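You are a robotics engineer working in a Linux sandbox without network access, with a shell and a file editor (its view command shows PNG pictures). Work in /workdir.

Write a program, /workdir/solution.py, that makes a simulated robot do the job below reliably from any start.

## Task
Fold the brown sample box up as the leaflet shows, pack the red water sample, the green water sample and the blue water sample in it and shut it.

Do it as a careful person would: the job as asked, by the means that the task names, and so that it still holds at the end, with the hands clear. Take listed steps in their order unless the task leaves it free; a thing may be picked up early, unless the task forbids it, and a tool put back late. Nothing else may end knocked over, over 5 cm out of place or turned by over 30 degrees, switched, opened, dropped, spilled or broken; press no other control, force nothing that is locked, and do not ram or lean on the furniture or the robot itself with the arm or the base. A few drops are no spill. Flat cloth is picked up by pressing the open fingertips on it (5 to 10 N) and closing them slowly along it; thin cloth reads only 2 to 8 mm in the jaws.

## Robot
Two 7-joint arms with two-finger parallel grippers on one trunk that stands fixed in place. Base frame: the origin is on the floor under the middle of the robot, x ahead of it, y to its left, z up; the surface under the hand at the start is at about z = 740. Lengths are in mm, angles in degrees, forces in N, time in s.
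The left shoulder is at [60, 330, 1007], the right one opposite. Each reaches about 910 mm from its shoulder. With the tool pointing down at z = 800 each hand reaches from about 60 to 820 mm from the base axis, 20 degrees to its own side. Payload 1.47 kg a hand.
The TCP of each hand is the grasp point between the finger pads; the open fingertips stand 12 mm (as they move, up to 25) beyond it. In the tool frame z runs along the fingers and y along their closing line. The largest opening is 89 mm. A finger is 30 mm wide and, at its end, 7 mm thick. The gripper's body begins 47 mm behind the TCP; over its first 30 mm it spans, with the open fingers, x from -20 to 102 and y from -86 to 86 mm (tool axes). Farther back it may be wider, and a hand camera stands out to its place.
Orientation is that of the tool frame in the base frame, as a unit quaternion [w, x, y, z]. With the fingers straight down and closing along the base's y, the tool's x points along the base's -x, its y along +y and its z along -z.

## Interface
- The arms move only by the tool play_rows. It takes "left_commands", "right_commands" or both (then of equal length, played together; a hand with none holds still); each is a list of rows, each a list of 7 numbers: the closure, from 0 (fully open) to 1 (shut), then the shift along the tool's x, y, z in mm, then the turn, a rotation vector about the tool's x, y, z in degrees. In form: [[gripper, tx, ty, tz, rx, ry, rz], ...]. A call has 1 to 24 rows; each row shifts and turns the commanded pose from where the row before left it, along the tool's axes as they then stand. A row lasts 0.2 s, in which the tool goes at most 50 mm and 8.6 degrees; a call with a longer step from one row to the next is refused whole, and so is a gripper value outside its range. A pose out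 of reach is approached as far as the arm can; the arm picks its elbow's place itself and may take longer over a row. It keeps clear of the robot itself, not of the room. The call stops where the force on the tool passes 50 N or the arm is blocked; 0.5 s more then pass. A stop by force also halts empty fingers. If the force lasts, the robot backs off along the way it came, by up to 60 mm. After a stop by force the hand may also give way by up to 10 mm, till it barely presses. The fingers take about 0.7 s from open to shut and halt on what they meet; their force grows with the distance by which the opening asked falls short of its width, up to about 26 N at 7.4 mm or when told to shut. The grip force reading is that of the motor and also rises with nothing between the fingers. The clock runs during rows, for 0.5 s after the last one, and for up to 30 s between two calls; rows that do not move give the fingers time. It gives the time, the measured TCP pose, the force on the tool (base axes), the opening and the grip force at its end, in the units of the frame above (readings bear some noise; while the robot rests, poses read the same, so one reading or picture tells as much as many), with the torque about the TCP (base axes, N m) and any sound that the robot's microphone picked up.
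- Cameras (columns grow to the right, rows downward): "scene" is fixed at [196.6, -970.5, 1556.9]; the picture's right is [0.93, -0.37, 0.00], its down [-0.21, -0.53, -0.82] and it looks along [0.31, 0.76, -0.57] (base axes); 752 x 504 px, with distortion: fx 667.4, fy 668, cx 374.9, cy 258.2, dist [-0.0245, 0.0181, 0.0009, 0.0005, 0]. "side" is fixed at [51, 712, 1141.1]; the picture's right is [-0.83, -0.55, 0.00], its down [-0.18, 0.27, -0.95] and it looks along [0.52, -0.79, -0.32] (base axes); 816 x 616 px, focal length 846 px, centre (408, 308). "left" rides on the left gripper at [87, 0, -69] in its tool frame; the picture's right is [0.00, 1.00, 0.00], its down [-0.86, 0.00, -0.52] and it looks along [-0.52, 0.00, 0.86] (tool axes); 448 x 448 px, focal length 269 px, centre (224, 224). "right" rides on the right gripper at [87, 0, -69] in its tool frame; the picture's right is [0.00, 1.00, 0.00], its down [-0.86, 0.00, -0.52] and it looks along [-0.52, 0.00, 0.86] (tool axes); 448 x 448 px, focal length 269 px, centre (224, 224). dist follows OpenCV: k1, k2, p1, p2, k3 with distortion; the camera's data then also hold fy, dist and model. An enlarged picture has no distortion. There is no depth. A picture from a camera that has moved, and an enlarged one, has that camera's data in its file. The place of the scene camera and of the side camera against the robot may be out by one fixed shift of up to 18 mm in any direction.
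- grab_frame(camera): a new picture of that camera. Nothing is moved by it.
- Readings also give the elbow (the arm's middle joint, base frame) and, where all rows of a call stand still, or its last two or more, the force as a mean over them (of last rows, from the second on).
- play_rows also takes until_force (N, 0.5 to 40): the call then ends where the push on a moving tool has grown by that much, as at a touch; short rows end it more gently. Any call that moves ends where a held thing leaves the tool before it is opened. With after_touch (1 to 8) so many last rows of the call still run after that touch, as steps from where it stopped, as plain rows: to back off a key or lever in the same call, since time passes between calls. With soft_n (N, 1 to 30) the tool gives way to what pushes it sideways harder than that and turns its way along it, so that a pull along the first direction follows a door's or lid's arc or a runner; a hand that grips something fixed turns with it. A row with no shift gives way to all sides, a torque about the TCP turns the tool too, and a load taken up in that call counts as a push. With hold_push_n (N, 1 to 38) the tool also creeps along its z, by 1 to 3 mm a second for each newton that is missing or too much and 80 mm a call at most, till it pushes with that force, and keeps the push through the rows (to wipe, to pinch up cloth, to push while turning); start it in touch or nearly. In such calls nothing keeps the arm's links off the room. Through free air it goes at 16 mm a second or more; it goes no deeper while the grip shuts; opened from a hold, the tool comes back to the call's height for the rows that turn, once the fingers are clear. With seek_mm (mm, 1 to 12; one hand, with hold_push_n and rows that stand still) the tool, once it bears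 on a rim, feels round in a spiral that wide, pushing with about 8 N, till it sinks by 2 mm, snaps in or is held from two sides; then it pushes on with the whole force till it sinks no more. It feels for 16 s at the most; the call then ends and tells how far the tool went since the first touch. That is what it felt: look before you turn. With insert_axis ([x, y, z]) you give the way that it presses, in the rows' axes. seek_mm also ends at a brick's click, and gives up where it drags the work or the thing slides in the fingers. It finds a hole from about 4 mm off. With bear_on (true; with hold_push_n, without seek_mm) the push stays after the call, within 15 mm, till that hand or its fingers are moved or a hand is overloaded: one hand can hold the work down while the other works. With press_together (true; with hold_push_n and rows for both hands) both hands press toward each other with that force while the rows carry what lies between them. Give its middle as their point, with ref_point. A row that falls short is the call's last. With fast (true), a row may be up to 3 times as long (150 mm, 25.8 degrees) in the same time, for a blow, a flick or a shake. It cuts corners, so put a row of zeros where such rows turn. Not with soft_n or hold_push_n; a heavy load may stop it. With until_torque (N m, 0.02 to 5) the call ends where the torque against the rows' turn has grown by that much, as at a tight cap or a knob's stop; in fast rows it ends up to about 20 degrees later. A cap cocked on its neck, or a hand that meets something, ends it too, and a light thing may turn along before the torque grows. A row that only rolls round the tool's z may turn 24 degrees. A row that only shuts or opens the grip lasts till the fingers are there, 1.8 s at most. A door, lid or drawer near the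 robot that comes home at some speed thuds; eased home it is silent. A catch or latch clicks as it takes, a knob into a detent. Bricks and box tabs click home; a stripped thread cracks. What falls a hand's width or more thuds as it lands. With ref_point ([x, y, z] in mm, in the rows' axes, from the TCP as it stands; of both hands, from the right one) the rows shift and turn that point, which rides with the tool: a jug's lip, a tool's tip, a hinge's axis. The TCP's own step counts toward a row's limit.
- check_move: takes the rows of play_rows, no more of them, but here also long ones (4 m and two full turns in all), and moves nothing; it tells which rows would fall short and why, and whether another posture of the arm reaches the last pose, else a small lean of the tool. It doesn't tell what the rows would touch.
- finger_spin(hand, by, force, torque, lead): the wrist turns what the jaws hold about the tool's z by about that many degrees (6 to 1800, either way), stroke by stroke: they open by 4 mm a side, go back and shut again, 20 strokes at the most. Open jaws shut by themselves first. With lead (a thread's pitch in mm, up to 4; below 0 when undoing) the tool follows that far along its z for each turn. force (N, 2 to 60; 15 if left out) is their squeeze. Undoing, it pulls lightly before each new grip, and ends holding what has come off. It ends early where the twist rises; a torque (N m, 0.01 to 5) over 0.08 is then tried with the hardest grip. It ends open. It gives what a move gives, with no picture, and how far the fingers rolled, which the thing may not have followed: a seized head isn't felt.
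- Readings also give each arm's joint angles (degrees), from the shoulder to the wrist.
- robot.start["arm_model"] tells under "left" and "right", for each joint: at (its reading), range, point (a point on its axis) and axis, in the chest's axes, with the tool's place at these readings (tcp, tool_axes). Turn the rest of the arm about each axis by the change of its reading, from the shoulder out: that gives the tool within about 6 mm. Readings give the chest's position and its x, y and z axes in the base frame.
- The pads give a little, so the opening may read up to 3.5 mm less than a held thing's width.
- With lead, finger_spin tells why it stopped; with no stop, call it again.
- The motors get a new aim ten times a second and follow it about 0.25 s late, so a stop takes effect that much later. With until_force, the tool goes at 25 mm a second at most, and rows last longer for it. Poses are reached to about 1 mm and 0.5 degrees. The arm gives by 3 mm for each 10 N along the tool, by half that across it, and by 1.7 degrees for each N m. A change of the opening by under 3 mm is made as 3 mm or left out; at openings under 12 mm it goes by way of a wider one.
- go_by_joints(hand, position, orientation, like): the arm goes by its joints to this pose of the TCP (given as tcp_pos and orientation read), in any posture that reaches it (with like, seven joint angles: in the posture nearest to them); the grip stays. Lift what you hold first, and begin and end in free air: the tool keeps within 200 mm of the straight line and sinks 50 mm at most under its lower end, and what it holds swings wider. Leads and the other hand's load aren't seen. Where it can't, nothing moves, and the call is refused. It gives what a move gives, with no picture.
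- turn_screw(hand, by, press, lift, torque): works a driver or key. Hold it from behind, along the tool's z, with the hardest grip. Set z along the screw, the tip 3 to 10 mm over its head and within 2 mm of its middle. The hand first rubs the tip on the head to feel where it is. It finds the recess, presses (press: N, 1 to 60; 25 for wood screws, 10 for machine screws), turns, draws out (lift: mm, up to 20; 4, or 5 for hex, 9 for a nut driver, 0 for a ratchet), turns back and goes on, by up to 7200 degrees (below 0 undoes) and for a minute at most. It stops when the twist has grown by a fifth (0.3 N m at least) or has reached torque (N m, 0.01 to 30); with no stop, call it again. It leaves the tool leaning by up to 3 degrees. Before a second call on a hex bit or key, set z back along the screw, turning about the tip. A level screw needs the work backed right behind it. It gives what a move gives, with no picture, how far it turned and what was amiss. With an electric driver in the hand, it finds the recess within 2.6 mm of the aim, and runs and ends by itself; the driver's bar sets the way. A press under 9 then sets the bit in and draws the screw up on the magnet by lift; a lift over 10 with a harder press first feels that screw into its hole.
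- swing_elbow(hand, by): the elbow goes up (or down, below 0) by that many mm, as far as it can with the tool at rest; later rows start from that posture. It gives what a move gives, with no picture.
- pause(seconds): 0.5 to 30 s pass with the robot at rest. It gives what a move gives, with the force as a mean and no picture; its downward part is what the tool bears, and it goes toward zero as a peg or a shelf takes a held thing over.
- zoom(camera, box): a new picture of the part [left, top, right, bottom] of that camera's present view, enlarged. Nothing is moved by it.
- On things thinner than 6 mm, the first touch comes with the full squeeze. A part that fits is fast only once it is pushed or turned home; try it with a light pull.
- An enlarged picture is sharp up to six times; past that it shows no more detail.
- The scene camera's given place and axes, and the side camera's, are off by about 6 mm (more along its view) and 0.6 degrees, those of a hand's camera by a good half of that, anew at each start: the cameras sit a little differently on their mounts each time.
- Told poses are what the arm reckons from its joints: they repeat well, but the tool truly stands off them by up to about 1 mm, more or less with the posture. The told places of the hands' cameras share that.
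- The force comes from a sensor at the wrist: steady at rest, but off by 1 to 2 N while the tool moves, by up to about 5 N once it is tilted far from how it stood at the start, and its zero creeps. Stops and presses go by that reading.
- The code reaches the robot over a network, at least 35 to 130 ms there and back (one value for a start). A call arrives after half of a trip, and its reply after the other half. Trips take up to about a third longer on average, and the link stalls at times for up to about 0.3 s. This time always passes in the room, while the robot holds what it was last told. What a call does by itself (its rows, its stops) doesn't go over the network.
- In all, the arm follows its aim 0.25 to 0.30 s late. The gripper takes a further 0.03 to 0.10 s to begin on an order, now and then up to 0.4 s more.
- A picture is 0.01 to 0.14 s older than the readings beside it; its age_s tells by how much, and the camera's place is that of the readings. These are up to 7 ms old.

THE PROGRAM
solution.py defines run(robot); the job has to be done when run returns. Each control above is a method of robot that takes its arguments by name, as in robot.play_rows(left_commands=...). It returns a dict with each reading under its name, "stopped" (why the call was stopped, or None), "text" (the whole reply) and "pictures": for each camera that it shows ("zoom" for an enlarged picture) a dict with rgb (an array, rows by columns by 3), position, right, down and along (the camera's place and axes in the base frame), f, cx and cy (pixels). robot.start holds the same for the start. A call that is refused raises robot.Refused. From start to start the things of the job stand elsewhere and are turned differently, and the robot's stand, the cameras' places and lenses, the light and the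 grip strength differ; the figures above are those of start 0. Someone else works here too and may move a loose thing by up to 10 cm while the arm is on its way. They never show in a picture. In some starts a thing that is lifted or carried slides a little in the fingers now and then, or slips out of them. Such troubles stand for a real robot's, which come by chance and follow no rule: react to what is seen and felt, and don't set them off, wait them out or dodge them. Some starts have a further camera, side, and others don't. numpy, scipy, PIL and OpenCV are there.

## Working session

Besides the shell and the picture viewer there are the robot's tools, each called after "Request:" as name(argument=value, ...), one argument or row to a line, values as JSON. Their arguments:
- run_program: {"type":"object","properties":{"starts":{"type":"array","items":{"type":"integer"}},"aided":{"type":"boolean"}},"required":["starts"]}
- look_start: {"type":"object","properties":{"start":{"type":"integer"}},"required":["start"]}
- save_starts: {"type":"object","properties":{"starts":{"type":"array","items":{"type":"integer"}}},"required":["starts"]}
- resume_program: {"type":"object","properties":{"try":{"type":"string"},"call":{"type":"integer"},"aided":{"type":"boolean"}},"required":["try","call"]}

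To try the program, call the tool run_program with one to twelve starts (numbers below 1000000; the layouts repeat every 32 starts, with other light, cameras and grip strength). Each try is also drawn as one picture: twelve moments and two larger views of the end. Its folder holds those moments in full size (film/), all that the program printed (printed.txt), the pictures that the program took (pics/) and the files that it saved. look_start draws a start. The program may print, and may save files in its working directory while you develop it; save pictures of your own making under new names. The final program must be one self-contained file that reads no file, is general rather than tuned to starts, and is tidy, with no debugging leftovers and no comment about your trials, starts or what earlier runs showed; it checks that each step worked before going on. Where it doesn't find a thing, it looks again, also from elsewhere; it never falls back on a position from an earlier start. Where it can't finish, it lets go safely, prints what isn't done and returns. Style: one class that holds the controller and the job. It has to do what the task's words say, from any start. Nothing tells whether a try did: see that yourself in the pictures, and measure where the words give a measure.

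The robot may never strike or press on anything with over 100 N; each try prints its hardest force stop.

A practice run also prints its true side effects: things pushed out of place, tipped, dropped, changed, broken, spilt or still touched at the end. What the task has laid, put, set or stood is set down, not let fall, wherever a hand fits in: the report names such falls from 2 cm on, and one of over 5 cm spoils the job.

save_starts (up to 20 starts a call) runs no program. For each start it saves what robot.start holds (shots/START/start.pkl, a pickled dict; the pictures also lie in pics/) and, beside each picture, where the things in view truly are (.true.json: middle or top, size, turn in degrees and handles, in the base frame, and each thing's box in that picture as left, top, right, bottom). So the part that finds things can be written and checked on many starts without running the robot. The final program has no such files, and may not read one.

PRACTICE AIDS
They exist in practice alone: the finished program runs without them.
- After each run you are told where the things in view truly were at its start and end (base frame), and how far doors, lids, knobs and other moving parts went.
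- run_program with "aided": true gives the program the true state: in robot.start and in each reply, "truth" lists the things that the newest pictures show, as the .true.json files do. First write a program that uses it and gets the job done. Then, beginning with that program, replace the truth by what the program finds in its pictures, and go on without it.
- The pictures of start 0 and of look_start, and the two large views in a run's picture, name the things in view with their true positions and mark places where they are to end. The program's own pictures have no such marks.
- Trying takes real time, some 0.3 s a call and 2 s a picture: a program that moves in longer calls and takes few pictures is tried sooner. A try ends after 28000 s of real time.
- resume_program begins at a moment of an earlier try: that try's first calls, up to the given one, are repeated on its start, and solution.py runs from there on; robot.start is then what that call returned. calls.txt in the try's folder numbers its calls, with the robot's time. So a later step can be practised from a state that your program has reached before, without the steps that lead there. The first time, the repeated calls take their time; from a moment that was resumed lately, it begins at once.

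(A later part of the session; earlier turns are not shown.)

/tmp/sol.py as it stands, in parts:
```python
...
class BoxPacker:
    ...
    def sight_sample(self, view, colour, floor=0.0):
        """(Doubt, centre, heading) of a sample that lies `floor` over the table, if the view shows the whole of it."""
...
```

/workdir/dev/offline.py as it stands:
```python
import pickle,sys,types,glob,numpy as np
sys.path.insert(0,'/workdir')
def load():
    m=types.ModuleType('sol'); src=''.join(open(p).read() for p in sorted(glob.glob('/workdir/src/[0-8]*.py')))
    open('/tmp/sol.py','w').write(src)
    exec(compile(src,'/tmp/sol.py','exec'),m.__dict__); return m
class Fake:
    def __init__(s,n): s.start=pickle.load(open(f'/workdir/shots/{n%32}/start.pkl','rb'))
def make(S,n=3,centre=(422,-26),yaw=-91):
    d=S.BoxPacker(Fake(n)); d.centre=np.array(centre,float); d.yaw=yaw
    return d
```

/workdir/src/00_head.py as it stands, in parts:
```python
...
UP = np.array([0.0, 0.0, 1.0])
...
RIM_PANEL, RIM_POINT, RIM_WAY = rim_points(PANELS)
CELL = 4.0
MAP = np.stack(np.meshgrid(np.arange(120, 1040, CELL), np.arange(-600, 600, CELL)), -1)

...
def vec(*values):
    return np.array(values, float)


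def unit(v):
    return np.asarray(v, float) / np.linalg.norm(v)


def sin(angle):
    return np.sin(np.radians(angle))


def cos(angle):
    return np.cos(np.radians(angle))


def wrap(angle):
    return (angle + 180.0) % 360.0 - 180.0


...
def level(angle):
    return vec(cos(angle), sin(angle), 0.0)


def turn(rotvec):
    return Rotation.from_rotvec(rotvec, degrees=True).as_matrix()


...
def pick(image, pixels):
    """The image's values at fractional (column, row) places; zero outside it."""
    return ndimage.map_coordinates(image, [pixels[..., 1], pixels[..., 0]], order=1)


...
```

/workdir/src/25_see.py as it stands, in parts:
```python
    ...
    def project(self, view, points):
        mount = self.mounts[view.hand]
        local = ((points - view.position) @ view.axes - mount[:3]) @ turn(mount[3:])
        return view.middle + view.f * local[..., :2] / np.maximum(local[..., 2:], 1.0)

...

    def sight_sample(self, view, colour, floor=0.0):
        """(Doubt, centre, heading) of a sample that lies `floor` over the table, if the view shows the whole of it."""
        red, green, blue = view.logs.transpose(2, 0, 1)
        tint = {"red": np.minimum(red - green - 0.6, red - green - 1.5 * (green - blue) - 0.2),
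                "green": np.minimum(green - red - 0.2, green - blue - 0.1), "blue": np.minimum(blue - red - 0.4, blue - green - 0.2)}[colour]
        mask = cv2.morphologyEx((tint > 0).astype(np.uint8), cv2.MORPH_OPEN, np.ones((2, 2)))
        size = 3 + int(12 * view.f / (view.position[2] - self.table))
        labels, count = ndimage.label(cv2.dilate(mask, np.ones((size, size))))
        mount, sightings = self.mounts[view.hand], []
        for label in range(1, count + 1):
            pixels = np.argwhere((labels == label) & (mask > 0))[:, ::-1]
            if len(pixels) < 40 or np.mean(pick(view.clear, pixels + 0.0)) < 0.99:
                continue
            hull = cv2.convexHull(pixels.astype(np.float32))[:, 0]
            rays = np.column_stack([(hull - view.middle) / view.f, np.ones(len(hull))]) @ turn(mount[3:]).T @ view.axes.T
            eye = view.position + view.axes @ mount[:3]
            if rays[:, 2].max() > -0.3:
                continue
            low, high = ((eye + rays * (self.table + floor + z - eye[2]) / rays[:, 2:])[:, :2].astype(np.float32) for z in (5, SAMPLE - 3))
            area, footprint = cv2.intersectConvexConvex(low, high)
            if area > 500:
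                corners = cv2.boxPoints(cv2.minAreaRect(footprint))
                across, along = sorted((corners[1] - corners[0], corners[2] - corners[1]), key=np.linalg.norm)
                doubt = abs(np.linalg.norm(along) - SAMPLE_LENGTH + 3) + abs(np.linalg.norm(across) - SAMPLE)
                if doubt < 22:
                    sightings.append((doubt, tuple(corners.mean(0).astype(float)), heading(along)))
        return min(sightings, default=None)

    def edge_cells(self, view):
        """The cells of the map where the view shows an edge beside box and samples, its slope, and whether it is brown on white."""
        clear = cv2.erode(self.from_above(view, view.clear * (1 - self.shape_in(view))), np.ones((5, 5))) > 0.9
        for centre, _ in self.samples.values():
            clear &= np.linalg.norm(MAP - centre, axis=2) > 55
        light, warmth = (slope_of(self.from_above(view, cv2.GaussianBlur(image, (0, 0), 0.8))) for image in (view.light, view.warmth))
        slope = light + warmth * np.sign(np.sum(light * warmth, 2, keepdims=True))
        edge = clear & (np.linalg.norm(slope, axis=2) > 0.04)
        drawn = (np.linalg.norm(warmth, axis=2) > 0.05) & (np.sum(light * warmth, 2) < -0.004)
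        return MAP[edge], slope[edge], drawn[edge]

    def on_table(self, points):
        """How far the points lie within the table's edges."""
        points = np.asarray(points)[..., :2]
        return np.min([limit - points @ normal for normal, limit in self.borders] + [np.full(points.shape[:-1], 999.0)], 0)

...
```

```bash
cd /workdir && sed -n '/####  fold the inner/,$p' runs/051_start7/log.txt | cut -c1-170
```

```text
[12 11s] ####  fold the inner wall
[13 20s]  5 l tip [  -0.1 -131.4   73.7] e [-0.1 -0.7 -0.4] F [ 0.2 -0.4  0.4] w 70.0 70.0 g 0.0
[13 20s]  6 r tip [-0.1 42.7 74.7] e [-0.1 -1.9  0.7] F [ 1.1 -1.1 -0.1] w 0.0 0.0 g 23.5
[14 21s] elbows (array([ 134.,  257., 1286.]), array([0., 0., 0.]), 14) (array([ 266., -206., 1182.]), array([  7., -51.,  20.]), 36)
[15 22s]  1 l tip [  -0.3 -131.4   73.7] e [-0.3 -0.7 -0.4] F [0.1 0.  0.7] w 70.0 70.0 g 0.0
[15 22s]  1 r tip [-0.1 44.7 73.2] e [-0.2  0.1 -0.8] F [ 1.2 -1.1 -0.4] w 0.0 0.0 g 22.2
[17 22s] agreement 0.83
[17 22s] ## hover at [522.7 -67.8] -141.9  err [-0.3 -0.4] -0.1  true 
[18 24s]  3 r tip [ 0.3 44.6 11. ] e [ 0.3  0.  -0.1] F [ 0.9 -1.1 -0.4] w 0.0 0.0 g 22.8
[18 24s] ## pair 4 left 1 right 23
[19 25s]  5 r tip [-2.2 45.4  5.2] e [-2.   0.9 -6. ] F [10.8 -3.9 28.9] w 0.0 0.0 g 22.2
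[20 26s]  3 l tip [  -0.6 -131.3    8.4] e [-0.6 -0.6 -0.3] F [-0.   0.3  0.3] w 70.0 70.0 g 0.1
[21 27s]  1 l tip [  -0.3 -131.7    8.7] e [-0.2 -1.   0. ] F [ 0.  -0.3  0.6] w 70.0 70.0 g 0.0
[22 29s]  5 l tip [   0.1 -131.4    4.2] e [0. 0. 0.] F [ 0.5 -0.3  0.7] w 70.0 70.0 g 0.0
[23 30s]  4 l tip [   0.2 -122.3    3.8] e [ 0.2 -0.6 -0.1] F [-0.7 -1.6  0.4] w 70.0 70.0 g 1.2
[24 30s] ## peek  
[25 31s]  1 l tip [   0.  -121.7    3.6] e [ 0.  -2.3 -0.5] F [ 0.5 -6.   1.3] w 71.2 70.0 g 3.2
[26 31s] ## peek  
[27 32s]  1 l tip [  -0.2 -121.     3.3] e [-0.2 -4.2 -0.9] F [ 0.7 -8.7  2.9] w 71.6 70.0 g 5.3
[28 32s] ## peek  
[29 33s]  4 l tip [  -0.3 -117.4   14.9] e [-0.3 -6.  -3.2] F [ -1.2 -10.4   1. ] w 72.1 70.0 g 5.5
[30 33s] ## peek  A=3 B=5 C=5
[31 35s]  4 l tip [  -0.7 -111.3   27.8] e [-0.7 -6.7 -1.8] F [ -0.4 -12.7   3.5] w 72.4 70.0 g 7.4
[32 35s] ## peek  A=3 B=14 C=13
[33 36s]  1 l tip [  -0.8 -108.1   31.3] e [-0.8 -5.6 -0.7] F [ -0.  -11.5   4.9] w 72.4 70.0 g 6.3
[34 36s] ## peek  B=21 C=16
[35 38s]  4 l tip [ -0.8 -96.   30.3] e [-0.9 -4.6  6.1] F [  0.2 -14.1  15.8] w 74.5 70.0 g 12.5
[36 38s] ## peek  B=18 C=41
[37 39s]  4 l tip [  0.2 -82.2  21.3] e [0.1 0.5 1.2] F [-0.8 -0.8  0.6] w 60.4 60.0 g 0.3
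[38 41s]  4 l tip [ -0.  -77.6  17.9] e [-0.2 -0.6  1.7] F [-0.4 -2.9  2.8] w 53.6 53.3 g 2.6
[39 41s] ## peek  B=17 C=98
[40 42s]  2 l tip [  0.2 -75.3  15.9] e [0.3 0.1 2.6] F [-0.8 -1.8  4.4] w 51.7 50.0 g 2.0
[41 42s] ## peek  B=17 C=108
[43 51s]  4 l tip [  -0.7 -101.1   29.8] e [-0.7  1.  -0.8] F [-0.2  0.1  0. ] w 66.5 66.7 g 0.0
[44 52s]  1 l tip [   0.1 -107.6   35.5] e [ 0.1  0.5 -0.7] F [-0.1  0.1  0.3] w 70.4 70.0 g 0.0
[45 54s]  1 l tip [  -0.  -108.    69.3] e [-0.1  0.1 -0.8] F [0.3 0.2 0.1] w 70.4 70.0 g 0.1
[45 54s]  3 r tip [ 0.4 43.7 65.5] e [ 1.5 -1.4 -8.5] F [ 1.  -0.9  0. ] w 0.0 0.0 g 22.8
[46 55s]  1 r tip [ 0.3 43.9 74.1] e [-0.2  0.3  0.1] F [ 1.3 -1.1  0. ] w 0.0 0.0 g 22.9
[47 57s]  5 l tip [ -94.4 -141.7  302. ] e [-0.3  0.6 -0.7] F [ 0.1 -0.1  0.1] w 88.4 88.9 g 0.0
[47 57s]  6 r tip [140.7 156.6 303.5] e [ 0.3 -0.2  0.7] F [ 0.1 -0.1  0.5] w 88.7 88.9 g 0.0
[47 57s] elbows (array([ 125.,  286., 1294.]), array([0., 0., 0.]), 10) (array([  86., -337., 1303.]), array([0., 0., 0.]), 10)
[49 57s] agreement 0.9
[49 57s] ## check at [526.8 -68.3] -141.4 C=69 B=4 err [ 0.4 -0.3] -0.1  true B=9 C=63
[49 57s] ####  fold the front wall
[50 60s]  5 l tip [  -0.4 -106.6   73.7] e [-0.4  0.  -0.5] F [0.3 0.  0.6] w 70.4 70.0 g 0.0
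[50 60s]  5 r tip [-0.3 39.1 77.3] e [-0.3  0.5  0.2] F [ 1.5 -0.9 -0.2] w 0.0 0.0 g 19.0
[52 60s] agreement 0.86
[52 60s] ## hover at [525.9 -67.9] -141.4  err [-0.5  0.1] -0.1  true B=9 C=63
[53 61s]  3 r tip [-0.5 39.3 16.5] e [-0.4  0.7  0.3] F [ 1.5 -0.9 -0.4] w 0.0 0.0 g 19.2
[54 61s] ## peek  B=9 C=63
[54 61s] ## pair 30 left 1 right 20
[55 63s]  5 r tip [-1.5 39.6 12.1] e [-1.5  1.2 -4.2] F [12.2 -4.7 29.2] w 0.0 0.0 g 21.8
[56 64s]  3 l tip [   0.4 -106.9    8.2] e [ 0.4 -0.2 -0.6] F [0.6 0.1 0.4] w 70.4 70.0 g 0.0
[57 65s]  1 l tip [   0.5 -107.2    8.4] e [ 0.5 -0.5 -0.4] F [0.4 0.  0.3] w 70.4 70.0 g 0.2
[58 66s]  5 l tip [   0.9 -106.8    4. ] e [0. 0. 0.] F [ 0.5 -1.   1.4] w 70.7 70.0 g 0.9
[59 68s]  4 l tip [  0.6 -95.3   4. ] e [0.1 0.1 0.5] F [ 0.1 -0.5  0. ] w 70.4 70.0 g 0.1
[60 69s]  4 l tip [ -0.4 -84.4   4. ] e [-0.6 -0.4  0.4] F [-0.1 -0.7  0.3] w 70.7 70.0 g 0.7
[61 70s]  2 l tip [ -0.8 -81.3   3.6] e [-0.9 -3.  -0.2] F [ 0.5 -5.1  1.5] w 71.6 70.0 g 2.3
[62 70s] ## peek  B=10 C=73
[63 71s]  2 l tip [ -1.4 -80.1   3.3] e [-1.4 -5.3 -0.7] F [ 0.3 -8.8  1.8] w 72.4 70.0 g 6.0
[64 71s] ## peek  B=10 C=74
[65 73s]  4 l tip [ -1.9 -75.1  17.6] e [-2.  -6.4 -3.5] F [ -0.  -10.6   0.5] w 72.4 70.0 g 5.4
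[66 73s] ## peek  A=17 B=12 C=72
[67 74s]  4 l tip [ -2.  -64.6  35.1] e [-2.  -4.5 -0.2] F [-0.9 -7.5  2.8] w 72.1 70.0 g 3.8
[68 74s] ## peek  A=41 B=12 C=63
[69 75s]  1 l tip [ -2.1 -61.1  38.9] e [-2.2 -3.7  0.6] F [-0.7 -6.8  3.6] w 72.1 70.0 g 4.2
[70 75s] ## peek  A=47 B=12 C=63
[71 76s]  3 l tip [  0.1 -91.5  44.2] e [ 0.1 -0.2 -0.1] F [ 0.2 -0.   0.1] w 70.4 70.0 g 0.0
[72 78s]  4 l tip [ -0.9 -88.9  17.9] e [-0.9 -0.5 -0. ] F [ 0.6 -0.5  0.6] w 70.4 70.0 g 0.2
[73 79s]  1 l tip [ -0.8 -86.6  12.1] e [-0.7 -0.2  0.2] F [ 0.  -0.4  0.9] w 70.4 70.0 g 0.0
[74 80s]  3 l tip [ -1.  -76.8  11.8] e [-0.9 -0.3 -0.1] F [ 0.6 -0.5  0.5] w 70.4 70.0 g 0.1
[75 81s]  4 l tip [ -1.3 -64.3  36.1] e [-1.2 -2.5 -0.2] F [ 0.2 -4.7  1.2] w 76.3 78.0 g 2.5
[76 81s] ## peek  A=38 B=9 C=63
[77 83s]  4 l tip [ -0.6 -43.3  54.5] e [-0.6 -2.2 -0.1] F [ 0.8 -4.1  1.4] w 81.3 80.0 g 2.1
[78 83s] ## peek  A=68 B=9 C=63
[79 84s]  3 l tip [ -0.6 -25.7  58.3] e [-0.6 -1.1  1. ] F [ 0.5 -3.1  2.4] w 81.3 80.0 g 2.4
[80 84s] ## peek  A=91 B=9 C=63
[82 90s]  4 l tip [ -0.1 -57.3  42.8] e [-0.1 -0.3  0.1] F [ 0.7 -0.6  0.9] w 80.4 80.0 g 0.1
[83 91s]  1 l tip [ -0.6 -66.8  31.5] e [-0.6 -0.6  0.4] F [ 0.4 -0.5  0.9] w 76.3 76.0 g 0.1
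[84 92s]  2 l tip [ -0.7 -81.9  55.7] e [-0.7 -0.6 -0.4] F [ 0.9 -0.6  0.1] w 76.3 76.0 g 0.2
[85 94s]  2 l tip [ -1.4 -82.1 113.4] e [-1.3 -0.7  0.1] F [ 0.6 -0.7  0.7] w 76.3 76.0 g 0.0
[85 94s]  4 r tip [ 0.5 37.7 99.2] e [ 1.2 -1.5 -7.9] F [ 1.3 -1.1 -0.3] w 0.0 0.0 g 19.0
[86 95s]  1 r tip [ -0.   37.6 106.8] e [-0.5  0.  -0.3] F [ 1.3 -1.3 -0.2] w 0.0 0.0 g 19.0
[87 97s]  5 l tip [-108.5 -131.7  301.8] e [ 0.2 -0.4 -0.9] F [0.  0.2 0.2] w 88.4 88.9 g 0.1
[87 97s]  5 r tip [127.7 166.6 302.7] e [-0.4  0.8 -0.1] F [ 0.   0.2 -0.1] w 88.7 88.9 g 0.1
[87 97s] elbows (array([ 140.,  278., 1289.]), array([0., 0., 0.]), 12) (array([ 106., -327., 1301.]), array([0., 0., 0.]), 2)
[89 97s] agreement 0.97
[89 97s] ## check at [529.7 -68.8] -141.1 A=50 err [0.3 0.2] 0.2  true A=50 B=9 C=63
[90 100s]  7 l tip [-115.8 -509.7  268.3] e [-0.4 -0.6  0.6] F [-0.1  0.6 -0.2] w 88.4 88.9 g 0.1
[90 100s]  5 r tip [387.  114.3 268.6] e [0.2 0.6 0.8] F [ 0.3  0.1 -0.1] w 88.7 88.9 g 0.1
[90 100s] ## END []
```

```bash
cd /workdir && for s in 4 31; do echo == $s; grep -E "##" runs/050_start$s/log.txt | grep -n -E "carry|grip|TROUBLE|survey|table|drag" | cut -c1-260 | head -24; done; cat dev/see.py | head -60
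```

```text
== 4
1:[9 7s] ## survey at [616.1  78.1] -141.7  err [ 1.3 -1.7] -0.1  true 
2:[9 7s] ## table 740.0 [(-136, -257), (135, -196)] leaflet (-41, 710) {'red': (array([ 674.5, -201.8]), -5.504456996917725), 'green': (array([430.,  24.]), 89.54879760742188), 'blue': (array([723.2, 219.8]), -59.30199432373047)}
8:[33 61s] ## drag [ 618.1   80.  -141.7] -> [ 560.   90. -180.] []
20:[78 152s] ## carry green (array([427.5,  28.7]), 87.92262268066406) -> (array([696., 328.]), 0)
21:[78 152s] ## grip ('left', (270, 0), 24.0)
27:[104 190s] ## carry blue (array([723.2, 219.8]), -59.30199432373047) -> (array([728., 392.]), 0)
28:[104 190s] ## grip ('left', (180, 0), 24.0)
29:[117 204s] ## grip ('left', (0, 0), 24.0)
30:[130 220s] ## grip ('left', (0, 0), 24.0)
31:[144 235s] ## grip ('left', (0, 0), 24.0)
32:[156 250s] ## TROUBLE the blue sample cannot be seen from close by
34:[159 252s] ## carry blue (array([716.6, 214.1]), -66.20491027832031) -> (array([728., 392.]), 0)
35:[159 252s] ## grip ('left', (180, 0), 24.0)
36:[172 267s] ## grip ('left', (0, 0), 24.0)
37:[185 282s] ## grip ('left', (0, 0), 24.0)
38:[196 295s] ## grip ('left', (90, 0), 24.0)
56:[306 461s] ## TROUBLE the edge of the card cannot be lifted
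60:[346 515s] ## TROUBLE the edge of the card cannot be lifted
65:[390 576s] ## TROUBLE the edge of the card cannot be lifted
== 31
1:[9 8s] ## survey at [576.2 -31.9] -96.3  err [1.2 0.3] 0.1  true 
2:[9 8s] ## table 740.0 [(180, -396), (-90, 248)] leaflet (-2, 968) {'red': (array([ 492.5, -197.9]), -28.15738868713379), 'green': (array([ 754.2, -183.8]), -78.96720886230469), 'blue': (array([536.2, 189. ]), -35.48109817504883)}
8:[32 62s] ## drag [578.8 -32.4 -96.3] -> [ 530.   90. -210.] ['red', 'blue']
9:[32 62s] ## carry red (array([ 492.2, -202.5]), -27.306665420532227) -> (array([696., 296.]), 0)
10:[32 62s] ## grip ('left', (0, 0), 24.0)
11:[40 97s] ## grip ('left', (0, 0), 24.0)
12:[46 104s] ## grip ('left', (0, 0), 24.0)
13:[53 114s] ## grip ('left', (0, 0), 24.0)
14:[58 120s] ## TROUBLE the red sample cannot be seen from close by
28:[107 211s] ## drag [583.3 -33.3 -96.5] -> [ 560.  -30. -180.] ['red', 'green']
29:[107 211s] ## carry red (array([ 491.8, -203.3]), -26.674999237060547) -> (array([664., 200.]), 0)
30:[107 211s] ## grip ('left', (0, 0), 24.0)
31:[112 241s] ## grip ('left', (0, 0), 24.0)
32:[119 249s] ## grip ('left', (0, 0), 24.0)
33:[124 256s] ## grip ('left', (0, 0), 24.0)
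34:[131 263s] ## TROUBLE the red sample cannot be seen from close by
36:[136 267s] ## drag [583.5 -33.1 -96.6] -> [ 560.  -30. -180.] ['red', 'green']
37:[136 267s] ## carry red (array([ 491.5, -202.9]), -27.850645065307617) -> (array([664., 200.]), 0)
38:[136 267s] ## grip ('left', (0, 0), 24.0)
39:[144 304s] ## grip ('left', (0, 0), 24.0)
40:[150 311s] ## grip ('left', (0, 0), 24.0)
41:[157 321s] ## grip ('left', (0, 0), 24.0)
43:[171 343s] ## carry green (array([ 755.1, -184.3]), -82.88126373291016) -> (array([600., 296.]), 0)
44:[171 343s] ## grip ('right', (90, 35), 24.0)
import sys,pickle,glob,time; sys.path.insert(0,'/workdir/dev'); sys.path.insert(0,'/workdir')
import offline, truth, numpy as np, cv2
STARTS=(0,4,7,12,19,20,23,24,31)
PIV={'right side':(81.5,0),'left side':(-81.5,0),'front wall':(0,-66.5),'back wall':(0,66.5),'wall top':(0,-109.6),'inner wall':(0,-116.5),'lid':(0,109.6),'lid flap':(0,232.6)}
def true_pose(th):
    A=[(0,0)];B=[th['brown sample box']['centre'][:2]]
    for k,p in PIV.items():
        t=th.get('brown sample box '+k)
        if t: A.append(p);B.append(t['pivot'][:2])
    a=np.array(A)@[1,1j]; b=np.array(B)@[1,1j]
    r=np.sum((b-b.mean())*np.conj(a-a.mean())); r/=abs(r); c=b.mean()-r*a.mean()
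    return np.array([c.real,c.imag]),np.degrees(np.angle(r))
def hand_pose(S,p,opening=88.9):
    C=np.column_stack([p['right'],p['down'],p['along']]); T=np.array([[0,-0.856,-0.517],[1,0,0],[0,-0.517,0.856]])
    R=C@np.linalg.inv(T); return np.array(p['position'])-R@[87,0,-69],R,opening
def fresh(S,s):
    d=offline.make(S,s,(500,0),0); d.mounts={h:np.zeros(6) for h in S.HANDS}; return d
def survey(S,s):
    d=fresh(S,s); data=pickle.load(open(f'/workdir/runs/049_start{s}/survey.pkl','rb')); views=[]; th=truth.load(s)[1]
    for k,(h,p,r) in enumerate(data):
        poses={hh:hand_pose(S,pp) for hh,pp,_ in data[k//2*2:k//2*2+2]}
        d.pose=lambda hh:poses[hh]; d.joints=lambda hh:d.inverse(hh,[poses[hh]])[0][0]
        p=dict(p); p['rgb']=cv2.imdecode(p['rgb'],1); v=d.view(h,p); v.rgb=p['rgb']; views.append(v)
        t=r.get('truth') or []; t=t.get('things',[]) if isinstance(t,dict) else t
        th.update({x['name']:x for x in t})
    del d.pose,d.joints
    return d,views,th
def overlay(d,v,scale=2,reach=3):
    im=cv2.resize((v.rgb*(0.6+0.4*v.clear[...,None])).astype(np.uint8),None,fx=scale,fy=scale,interpolation=cv2.INTER_CUBIC)[...,::-1].copy()
    _,_,px,out=d.contour(v); off,st=d.edge_near(v,px,out,5)
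    for p,o,s in zip(px,off,st):
        cv2.circle(im,tuple(int(round(x)) for x in (p+0.5)*scale-0.5),1,(0,255,0) if abs(o)<2 and s>0.05 else (0,0,255),-1)
    return im
```

```bash
cd /workdir && cat > dev/shots.py <<'EOF'
"""Rebuild views of a dev run offline."""
import sys,pickle,json,os; sys.path.insert(0,'/workdir/dev'); sys.path.insert(0,'/workdir')
import offline, numpy as np, cv2
def load(run):
    shots,states=pickle.load(open(f'/workdir/runs/{run}/dev.pkl','rb')); return shots,states
def path(run,sh): return f"/workdir/runs/{run}/pics/{sh['call']:03d}_{sh['hand']}.png"
def picture(run,sh):
    p=path(run,sh); j=json.load(open(p[:-4]+'.json')); j['rgb']=cv2.imread(p)[...,::-1].copy(); return j
def restore(S,run,sh,d=None):
    if d is None: d=offline.make(S,int(run.split('start')[1]))
    st=pickle.loads(pickle.dumps(sh['state'])); d.__dict__.update(st); d.reading=sh['reading']; return d
def view(d,run,sh):
    d.reading=sh['reading']; p=picture(run,sh); v=d.view(sh['hand'],p); v.rgb=p['rgb']; return v
def sheet(ims,cols,out='/tmp/m.png'):
    h=max(i.shape[0] for i in ims); w=max(i.shape[1] for i in ims); rows=-(-len(ims)//cols)
    M=np.zeros((rows*h,cols*w,3),np.uint8)
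    for k,i in enumerate(ims): M[k//cols*h:k//cols*h+i.shape[0],k%cols*w:k%cols*w+i.shape[1]]=i
    cv2.imwrite(out,M)
EOF
cat runs/050_start4/pics/$(ls runs/050_start4/pics | grep json | tail -1) | head -c 600; echo
OMP_NUM_THREADS=1 python3 - <<'EOF'
import sys; sys.path.insert(0,'dev')
import shots,offline,numpy as np,cv2
S=offline.load(); ims=[]
for run,calls in (('050_start4',(104,120)),('050_start31',(32,48))):
    sh,_=shots.load(run)
    for s in sh:
        if s['tag'].startswith('carry') and calls[0]<=s['call']<=calls[1]:
            d=shots.restore(S,run,s); v=shots.view(d,run,s)
            if v.position[2]<740+260:
                r=d.sight_sample(v,s['tag'].split()[1]); print(run,s['call'],s['hand'],r,v.position.round())
                ims.append((v.rgb*(0.6+0.4*v.clear[...,None])).astype(np.uint8)[...,::-1])
shots.sheet(ims[:4],4)
EOF
```

```text
{"position": [530.5, -297.4, 1124.6], "right": [-1.0, -0.0037, 0.0075], "down": [0.0007, 0.8581, 0.5135], "along": [-0.0083, 0.5135, -0.858], "f": 268.8, "cx": 224.0, "cy": 224.0, "age_s": 0.026}Traceback (most recent call last):
  File "<stdin>", line 8, in <module>
  File "/workdir/dev/shots.py", line 13, in view
    d.reading=sh['reading']; p=picture(run,sh); v=d.view(sh['hand'],p); v.rgb=p['rgb']; return v
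                               ~~~~~~~^^^^^^^^
  File "/workdir/dev/shots.py", line 8, in picture
    p=path(run,sh); j=json.load(open(p[:-4]+'.json')); j['rgb']=cv2.imread(p)[...,::-1].copy(); return j
                                ~~~~^^^^^^^^^^^^^^^^
FileNotFoundError: [Errno 2] No such file or directory: '/workdir/runs/050_start4/pics/107_left.json'
```

View /tmp/m.png

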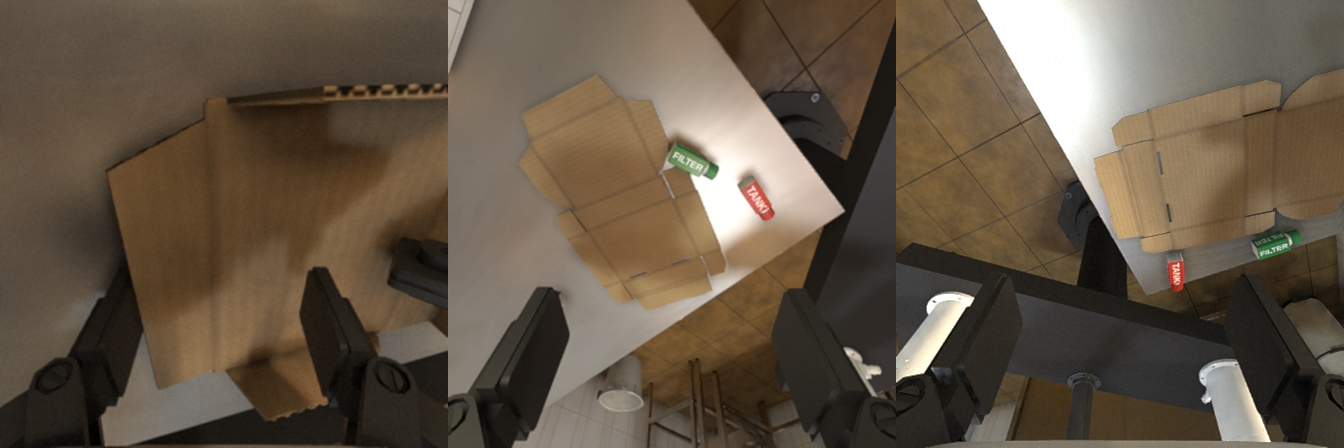

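```bash
cd /workdir && ls runs/050_start4/pics | grep png | tr '\n' ' '; echo; ls runs/050_start31/pics | grep png | tr '\n' ' '; du -sh runs/050_start4; sed -n 100,125p runs/050_start4/calls.txt | cut -c1-120
```

```text
000_left.png 000_right.png 000_scene.png 000_side.png 002_left.png 003_right.png 005_left.png 006_right.png 009_left.png 010_right.png 015_left.png 016_right.png 040_left.png 041_right.png 044_right.png 052_left.png 053_right.png 057_left.png 058_right.png 079_left.png 080_right.png 083_left.png 084_right.png 094_left.png 095_right.png 098_left.png 113_left.png 114_right.png 124_left.png 125_right.png 128_left.png 132_left.png 133_right.png 135_left.png 136_right.png 139_left.png 140_right.png 143_left.png 145_left.png 146_right.png 150_left.png 151_right.png 153_left.png 154_right.png 158_left.png 160_left.png 161_right.png 164_left.png 165_right.png 168_left.png 169_right.png 171_left.png 174_left.png 175_right.png 178_left.png 179_right.png 181_left.png 182_right.png 184_left.png 185_right.png 190_left.png 192_left.png 193_right.png 195_left.png 196_right.png 198_left.png 199_right.png 203_left.png 206_left.png 207_right.png 209_left.png 210_right.png 212_left.png 213_right.png 216_left.png 218_left.png 219_right.png 221_left.png 222_right.png 224_left.png 225_right.png 227_left.png 239_left.png 240_right.png 250_left.png 251_right.png 253_left.png 254_right.png 265_left.png 266_right.png 270_left.png 271_right.png 280_left.png 281_right.png 284_left.png 285_right.png 307_left.png 308_right.png 310_left.png 311_right.png 349_left.png 350_right.png 353_left.png 354_right.png 392_left.png 393_right.png 396_left.png 397_right.png 399_left.png 400_right.png 439_left.png 440_right.png 
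000_left.png 000_right.png 000_scene.png 000_side.png 002_left.png 003_right.png 006_left.png 007_right.png 009_left.png 010_right.png 013_left.png 014_right.png 038_left.png 039_right.png 044_left.png 048_left.png 049_right.png 051_left.png 055_left.png 056_right.png 060_left.png 063_left.png 064_right.png 067_left.png 069_left.png 070_right.png 074_left.png 075_right.png 096_left.png 097_right.png 100_left.png 101_right.png 111_left.png 112_right.png 115_left.png 116_right.png 126_left.png 127_right.png 130_left.png 132_left.png 133_right.png 137_left.png 139_left.png 140_right.png 143_left.png 145_left.png 146_right.png 150_left.png 152_left.png 153_right.png 158_left.png 159_right.png 164_left.png 167_left.png 168_right.png 170_left.png 173_left.png 174_right.png 178_left.png 181_left.png 182_right.png 186_left.png 200_right.png 213_left.png 214_right.png 217_left.png 224_left.png 225_right.png 228_left.png 229_right.png 240_left.png 241_right.png 243_left.png 244_right.png 254_left.png 255_right.png 257_left.png 258_right.png 281_left.png 282_right.png 285_left.png 286_right.png 35M	runs/050_start4
100 186.7 s play_rows
101 187.6 s play_rows
102 189.5 s play_rows
103 189.7 s grab_frame
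104 189.8 s grab_frame
105 191.8 s play_rows
106 192.7 s play_rows
107 192.8 s grab_frame
108 195.3 s play_rows
109 197.0 s play_rows
110 197.1 s grab_frame
111 197.2 s grab_frame
112 201.1 s play_rows
113 201.2 s grab_frame
114 201.4 s grab_frame
115 204.3 s play_rows
116 204.4 s grab_frame
117 204.5 s grab_frame
118 207.3 s play_rows
119 208.9 s play_rows
120 209.1 s grab_frame
121 211.9 s play_rows
122 212.0 s grab_frame
123 212.2 s grab_frame
124 215.9 s play_rows
125 216.8 s play_rows
```

```bash
cd /workdir && cat > dev/shots.py <<'EOF'
"""Rebuild views of a dev run offline."""
import sys,pickle,json,os,glob; sys.path.insert(0,'/workdir/dev'); sys.path.insert(0,'/workdir')
import offline, numpy as np, cv2
from scipy.spatial.transform import Rotation
def load(run):
    shots,states=pickle.load(open(f'/workdir/runs/{run}/dev.pkl','rb'))
    files={h:[(p,np.array(json.load(open(p[:-4]+'.json'))['position'])) for p in sorted(glob.glob(f'/workdir/runs/{run}/pics/*_{h}.png'),key=lambda p:int(os.path.basename(p).split('_')[0]))] for h in ('left','right')}
    at={'left':0,'right':0}
    for s in shots:
        h=s['hand']; w,x,y,z=s['reading'][h+'_orientation']; cam=np.array(s['reading'][h+'_tcp_pos'])+Rotation.from_quat([x,y,z,w]).apply([87,0,-69])
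        s['run']=run; s['path']=None
        for k in range(at[h],len(files[h])):
            if np.linalg.norm(files[h][k][1]-cam)<3: s['path']=files[h][k][0]; at[h]=k+1; break
    return [s for s in shots if s['path']],states
def picture(sh):
    p=sh['path']; j=json.load(open(p[:-4]+'.json')); j['rgb']=cv2.imread(p)[...,::-1].copy(); return j
def restore(S,sh,d=None):
    if d is None: d=offline.make(S,int(sh['run'].split('start')[1]))
    st=pickle.loads(pickle.dumps(sh['state'])); d.__dict__.update(st); d.reading=sh['reading']; return d
def view(d,sh):
    d.reading=sh['reading']; p=picture(sh); v=d.view(sh['hand'],p); v.rgb=p['rgb']; return v
def sheet(ims,cols,out='/tmp/m.png'):
    h=max(i.shape[0] for i in ims); w=max(i.shape[1] for i in ims); rows=-(-len(ims)//cols)
    M=np.zeros((rows*h,cols*w,3),np.uint8)
    for k,i in enumerate(ims): M[k//cols*h:k//cols*h+i.shape[0],k%cols*w:k%cols*w+i.shape[1]]=i
    cv2.imwrite(out,M)
EOF
OMP_NUM_THREADS=1 python3 - <<'EOF'
import sys; sys.path.insert(0,'dev')
import shots,offline,numpy as np,cv2
S=offline.load(); ims=[]
for run,calls in (('050_start4',(104,120)),('050_start31',(32,48))):
    sh,_=shots.load(run)
    for s in sh:
        if s['tag'].startswith('carry') and calls[0]<=s['call']<=calls[1]:
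            d=shots.restore(S,s); v=shots.view(d,s)
            if v.position[2]<740+260:
                r=d.sight_sample(v,s['tag'].split()[1]); print(run,s['call'],s['hand'],r,v.position.round())
                ims.append((v.rgb*(0.6+0.4*v.clear[...,None])).astype(np.uint8)[...,::-1])
shots.sheet(ims[:4],4)
EOF
```

```text
050_start4 107 left None [679. 296. 920.]
050_start4 120 left None [753. 135. 921.]
050_start31 36 left None [ 570. -242.  916.]
050_start31 42 left None [ 568. -240.  917.]
```

View /tmp/m.png

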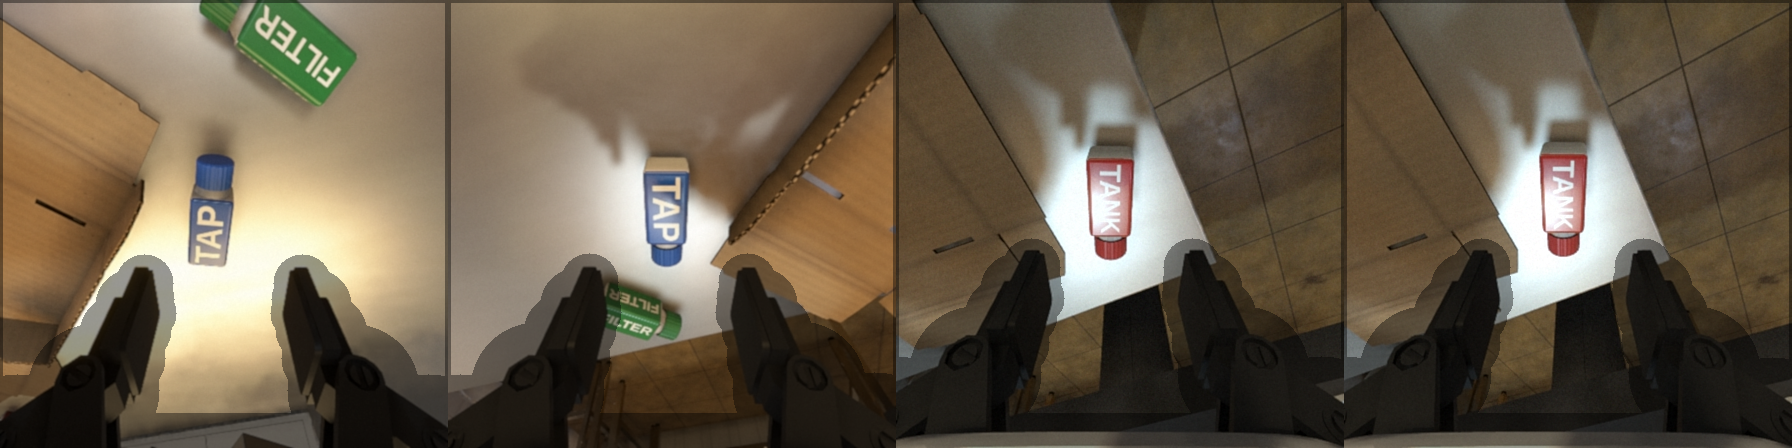

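```bash
cd /workdir && OMP_NUM_THREADS=1 python3 - <<'EOF'
import sys; sys.path.insert(0,'dev')
import shots,offline,numpy as np,cv2
S=offline.load(); ims=[]
for run,calls in (('050_start4',(104,120)),('050_start31',(32,37))):
    sh,_=shots.load(run)
    for s in sh:
        if s['tag'].startswith('carry') and calls[0]<=s['call']<=calls[1]:
            d=shots.restore(S,s); v=shots.view(d,s)
            if v.position[2]<740+260:
                colour=s['tag'].split()[1]
                red, green, blue = v.logs.transpose(2, 0, 1)
                tint = {"red": np.minimum(red - green - 0.6, red - green - 1.5 * (green - blue) - 0.2),
                "green": np.minimum(green - red - 0.2, green - blue - 0.1), "blue": np.minimum(blue - red - 0.4, blue - green - 0.2)}[colour]
                im=v.rgb[...,::-1].copy(); im2=np.clip(128+300*tint,0,255).astype(np.uint8)[...,None].repeat(3,2); im2[tint>0]=(0,255,255)
                ims+=[cv2.resize(i[120:300,140:300],None,fx=2,fy=2) for i in (im,im2)]
                print(s['truth'][colour])
shots.sheet(ims,6)
EOF
```

```text
{'name': 'blue water sample', 'centre': [716.0, 217.0, 754.0], 'size': [75.0, 28.0, 28.0], 'yaw': 115.0, 'tilt': 0, 'foot_top_z': [740.0, 768.0]}
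{'name': 'blue water sample', 'centre': [716.0, 217.0, 754.0], 'size': [75.0, 28.0, 28.0], 'yaw': 115.0, 'tilt': 0, 'foot_top_z': [740.0, 768.0]}
{'name': 'red water sample', 'centre': [492.0, -198.0, 754.0], 'size': [75.0, 28.0, 28.0], 'yaw': 152.0, 'tilt': 0, 'foot_top_z': [740.0, 768.0]}
```

View /tmp/m.png

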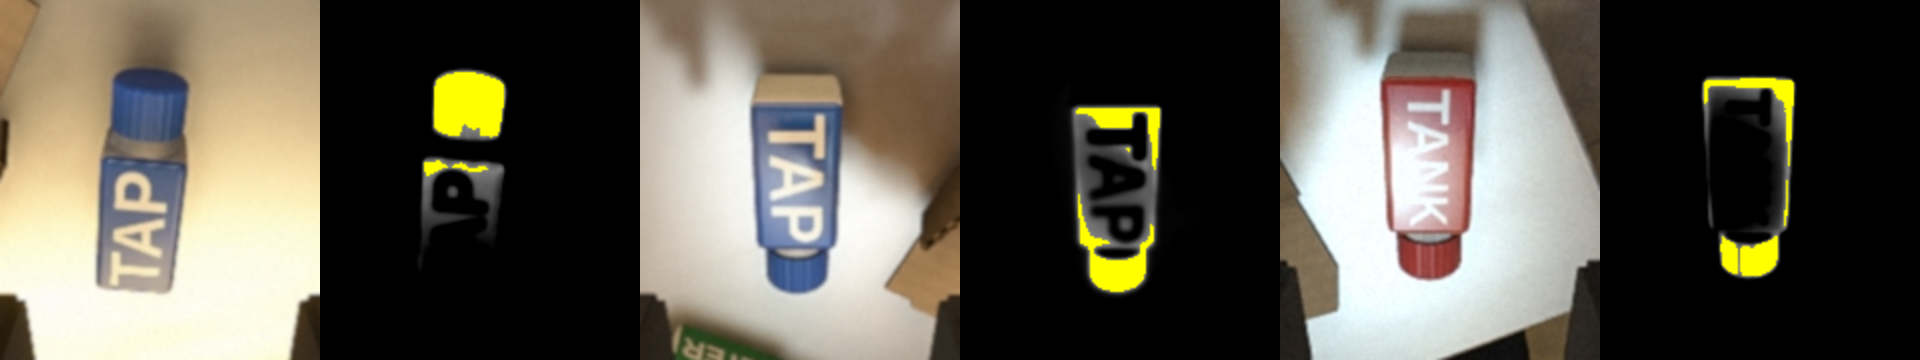

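```bash
cd /workdir && python3 - <<'EOF'
import re
p='/workdir/src/25_see.py'; s=open(p).read()
a=s.index("    def sight_sample("); b=s.index("    def edge_cells(")
new='''    def sample_match(self, view, tint, centres, angle, floor, spread):
        """For a sample at each of the centres, the share of its outline across which its colour fades, within `spread` mm."""
        points = SAMPLE_POINTS @ turn(angle * UP).T + vec(*centres.mean(0), self.table + floor)
        corners = self.project(view, points)
        hull = cv2.convexHull(corners.astype(np.float32), returnPoints=False)[:, 0]
        hull = np.append(hull, hull[0])
        edges = np.diff(corners[hull], axis=0)
        lengths = np.linalg.norm(edges, axis=1) + 1e-6
        marks = np.interp(np.linspace(0, lengths.sum(), 40, endpoint=False), [0, *np.cumsum(lengths)], range(len(hull)))
        edge, part = marks.astype(int), (marks % 1)[:, None]
        rim = (1 - part) * points[hull[edge]] + part * points[hull[edge + 1]]
        outward = (edges / lengths[:, None])[edge, ::-1] * (1, -1) * (1 + spread * view.f / np.linalg.norm(points[0] - view.position))
        pixels = self.project(view, rim + np.pad(centres - centres.mean(0), ((0, 0), (0, 1)))[:, None])
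        steps = (pick(tint, pixels - outward) - pick(tint, pixels + outward)) * (pick(view.clear, pixels + outward) > 0.9)
        return np.mean(steps / (np.abs(steps) + 0.15), 1)

    def fit_sample(self, tinted, centre, angles, floor, reach):
        """(Match, centre, heading) of the best fitting sample within `reach` of the centre, in pairs of a view and its tint."""
        shifts = np.linspace(-reach, reach, 17)
        centres = centre + np.array(list(itertools.product(shifts, shifts)))
        matches = np.array([[self.sample_match(view, tint, centres, angle, floor, reach / 10) for angle in angles] for view, tint in tinted])
        match = np.sort(matches, 0)[len(tinted) // 2:].mean(0)
        row, column = np.unravel_index(np.argmax(match), match.shape)
        return match.max(), centres[column], wrap(angles[row])

    def sight_sample(self, views, colour, floor=0.0):
        """(Centre, heading of the cap) of a sample that lies `floor` over the table, or None if the views don't show it."""
        tinted, guesses = [], []
        for view in views:
            red, green, blue = view.logs.transpose(2, 0, 1)
            tint = {"red": np.minimum(red - green - 0.6, red - green - 1.5 * (green - blue) - 0.2),
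                    "green": np.minimum(green - red - 0.2, green - blue - 0.1),
                    "blue": np.minimum(blue - red - 0.4, blue - green - 0.2)}[colour]
            size = 2 + int(7 * view.f / (view.position[2] - self.table))
            tinted.append((view, cv2.morphologyEx(np.minimum(tint, 0.2), cv2.MORPH_CLOSE, np.ones((size | 1,) * 2))))
            labels, _ = ndimage.label(cv2.morphologyEx(np.uint8(tinted[-1][1] * view.clear > 0), cv2.MORPH_OPEN, np.ones((3, 3))))
            sizes = np.bincount(labels.ravel())[1:]
            for label in 1 + np.argsort(-sizes)[:min(3, np.sum(sizes > 25))]:
                ray = view.axes @ vec(*(np.argwhere(labels == label).mean(0)[::-1] - view.middle), view.f)
                spot = view.position + ray * (self.table + floor + 20 - view.position[2]) / ray[2]
                if unit(ray)[2] < -0.4 and self.on_table(spot) > -20:
                    guesses.append(self.fit_sample(tinted[-1:], spot[:2], np.arange(0, 360, 15), floor, 36.0))
        fits = [self.fit_sample(tinted, centre, angle + np.add.outer((0, 180), np.arange(-12, 13, 2)).ravel(), floor, 8.0)
                for _, centre, angle in sorted(guesses, key=lambda guess: -guess[0])[:3]]
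        match, centre, angle = max(fits, key=lambda fit: fit[0], default=(0.0, None, None))
        self.last_match = match
        return (centre, angle) if match > 0.35 else None

'''
open(p,'w').write(s[:a]+new+s[b:])
p='/workdir/src/00_head.py'; s=open(p).read()
s=s.replace('''CELL = 4.0
''','''SAMPLE_POINTS = np.array([*itertools.product((-36, 18), (-13.5, 13.5), (0.5, 27.5)),  # the corners of its label, the rim of its cap
                          *((37.5, 11 * np.cos(a), 14 + 11 * np.sin(a)) for a in np.arange(12) * np.pi / 6)])
CELL = 4.0
''')
open(p,'w').write(s)
EOF
cat > dev/t_sample.py <<'EOF'
import sys,time; sys.path.insert(0,'/workdir/dev')
import shots,offline,numpy as np,cv2,itertools
from multiprocessing import Pool
S=offline.load()
def one(run):
    out=[]; sh,_=shots.load(run); groups=[]
    for s in sh:
        if groups and s['tag']==groups[-1][-1]['tag'] and (s['tag']=='survey' or s['call']==groups[-1][-1]['call']+1 and s['hand']=='right'): groups[-1].append(s)
        else: groups.append([s])
    for g in groups:
        tag=g[0]['tag']
        if tag.startswith('hover'): continue
        d=shots.restore(S,g[-1] if tag!='survey' else sh[len(g)]); vs=[shots.view(d,s) for s in g]
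        if tag.startswith('check') and np.random.rand()>0.25: continue
        for c in ([tag.split()[1]] if tag.startswith('carry') else S.SLOTS):
            t=g[-1]['truth'].get(c)
            if not t: continue
            t0=time.time(); r=d.sight_sample(vs,c); dt=time.time()-t0
            fresh=any(c in s['fresh'] for s in g)
            if r is None: out.append((run,g[0]['call'],tag[:6],len(g),c,d.last_match,None,None,None,dt,fresh))
            else:
                e=r[0]-t['centre'][:2]; u=S.level(t['yaw'])[:2]
                out.append((run,g[0]['call'],tag[:6],len(g),c,d.last_match,e@u,e@[-u[1],u[0]],S.wrap(r[1]-t['yaw']),dt,fresh))
    return out
if __name__=='__main__':
    R=sum(Pool(8).map(one,sys.argv[1:]),[])
    for key in sorted({(r[2],r[3]>1) for r in R}):
        rs=[r for r in R if (r[2],r[3]>1)==key]; ok=np.array([r[5:10] for r in rs if r[6] is not None])
        ok[:,3]=S.wrap(2*ok[:,3])/2
        print(key,len(rs),len(ok),'match/along/across/ang/time median',np.median(ok,0).round(2),'p5',np.percentile(ok,5,0).round(2),'p95',np.percentile(ok,95,0).round(2))
    for r in R:
        if r[6] is None or abs(r[6])>5 or abs(r[7])>4 or abs(r[8])>8: print([round(float(x),2) if isinstance(x,(float,np.floating)) else x for x in r])
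EOF
nproc; OMP_NUM_THREADS=1 OPENBLAS_NUM_THREADS=1 timeout 550 python3 dev/t_sample.py $(cd runs; ls -d 050_*) | head -50
```

```text
2
('carry ', False) 29 29 match/along/across/ang/time median [ 0.58 -0.21  0.18  0.    0.18] p5 [ 0.45 -1.52 -2.42 -3.    0.09] p95 [0.71 9.76 1.12 1.   0.76]
('carry ', True) 32 30 match/along/across/ang/time median [ 0.71 -2.55 -0.75  0.    0.25] p5 [ 0.36 -6.04 -3.28 -1.    0.11] p95 [ 0.79  0.71 -0.01  6.1   1.09]
('check ', True) 42 42 match/along/across/ang/time median [ 0.66 -0.02 -0.27  0.    0.96] p5 [ 0.54 -3.13 -1.86 -2.    0.23] p95 [0.79 1.88 1.03 2.   1.16]
('survey', True) 24 24 match/along/across/ang/time median [ 0.63 -0.49 -0.39  0.    5.09] p5 [ 0.5  -2.04 -1.67 -1.    4.41] p95 [0.73 1.16 0.72 1.   5.53]
['050_start24', 33, 'carry ', 1, 'red', 0.67, 5.86, 0.23, 0.0, 0.36, True]
['050_start31', 55, 'carry ', 1, 'red', 0.58, 6.59, -0.68, -2.0, 0.64, True]
['050_start4', 110, 'carry ', 2, 'blue', 0.35, -6.08, -2.14, 3.0, 0.94, True]
['050_start4', 120, 'carry ', 1, 'blue', 0.57, 9.08, -2.37, -3.0, 0.16, True]
['050_start4', 122, 'carry ', 2, 'blue', 0.37, -5.99, -2.42, 5.0, 0.25, True]
['050_start4', 134, 'carry ', 1, 'blue', 0.57, 8.43, -2.41, -3.0, 0.16, True]
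['050_start4', 136, 'carry ', 2, 'blue', 0.37, -5.08, -2.38, 3.0, 0.25, True]
['050_start4', 146, 'carry ', 1, 'blue', 0.56, 10.12, -2.42, -3.0, 0.16, True]
['050_start4', 148, 'carry ', 2, 'blue', 0.34, None, None, None, 0.24, True]
['050_start4', 165, 'carry ', 2, 'blue', 0.33, None, None, None, 0.24, True]
['050_start4', 175, 'carry ', 1, 'blue', 0.57, 10.48, -2.42, -3.0, 0.15, True]
['050_start4', 178, 'carry ', 2, 'blue', 0.36, -6.14, -2.73, 3.0, 0.24, True]
['050_start4', 187, 'carry ', 1, 'blue', 0.57, 9.21, -2.45, -3.0, 0.15, True]
['050_start4', 189, 'carry ', 2, 'blue', 0.36, -5.52, -2.66, 5.0, 0.24, True]
```

```bash
cd /workdir && python3 - <<'EOF'
p='/workdir/src/00_head.py'; s=open(p).read()
a=s.index("SAMPLE_POINTS = "); b=s.index("CELL = 4.0")
s=s[:a]+'''# Points round the coloured parts of a lying sample: its label, and the rim of its cap.
SAMPLE_POINTS = np.array([*((x, y, z) for x, z in ((-36, 27.5), (18, 27.5), (18, 0.5), (-16, 0.5)) for y in (-13.5, 13.5)),
                          *((37.5, 11 * np.cos(a), 14 + 11 * np.sin(a)) for a in np.arange(12) * np.pi / 6)])
'''+s[b:]
open(p,'w').write(s)
EOF
OMP_NUM_THREADS=1 python3 - <<'EOF'
import sys; sys.path.insert(0,'dev')
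import shots,offline,numpy as np,cv2
S=offline.load(); ims=[]
sh,_=shots.load('050_start4')
for s in sh:
    if s['call'] in (110,111,120,107):
        d=shots.restore(S,s); v=shots.view(d,s); t=s['truth']['blue']
        r=d.sight_sample([v],'blue'); print(s['call'],r,d.last_match)
        P=S.SAMPLE_POINTS@S.turn(t['yaw']*S.UP).T+[*t['centre'][:2],740]
        px=d.project(v,P); c=px.mean(0).astype(int); h=int(np.ptp(px,axis=0).max()*0.8)
        k=400/(2*h); im=cv2.warpAffine((v.rgb*(0.6+0.4*v.clear[...,None])).astype(np.uint8)[...,::-1].copy(),np.array([[k,0,200-k*c[0]],[0,k,200-k*c[1]]]),(400,400),flags=cv2.INTER_CUBIC)
        cv2.polylines(im,[cv2.convexHull(((px-c)*k+200).astype(np.int32))],True,(0,255,255),1)
        ims.append(im)
shots.sheet(ims,4)
EOF
```

```text
107 (array([716.10433351, 216.65230193]), np.float64(116.0)) 0.5024149
110 (array([719.01129218, 213.89307735]), np.float64(118.0)) 0.35242084
111 None 0.2905067
120 (array([716.30835771, 218.22772098]), np.float64(114.0)) 0.7229214
```

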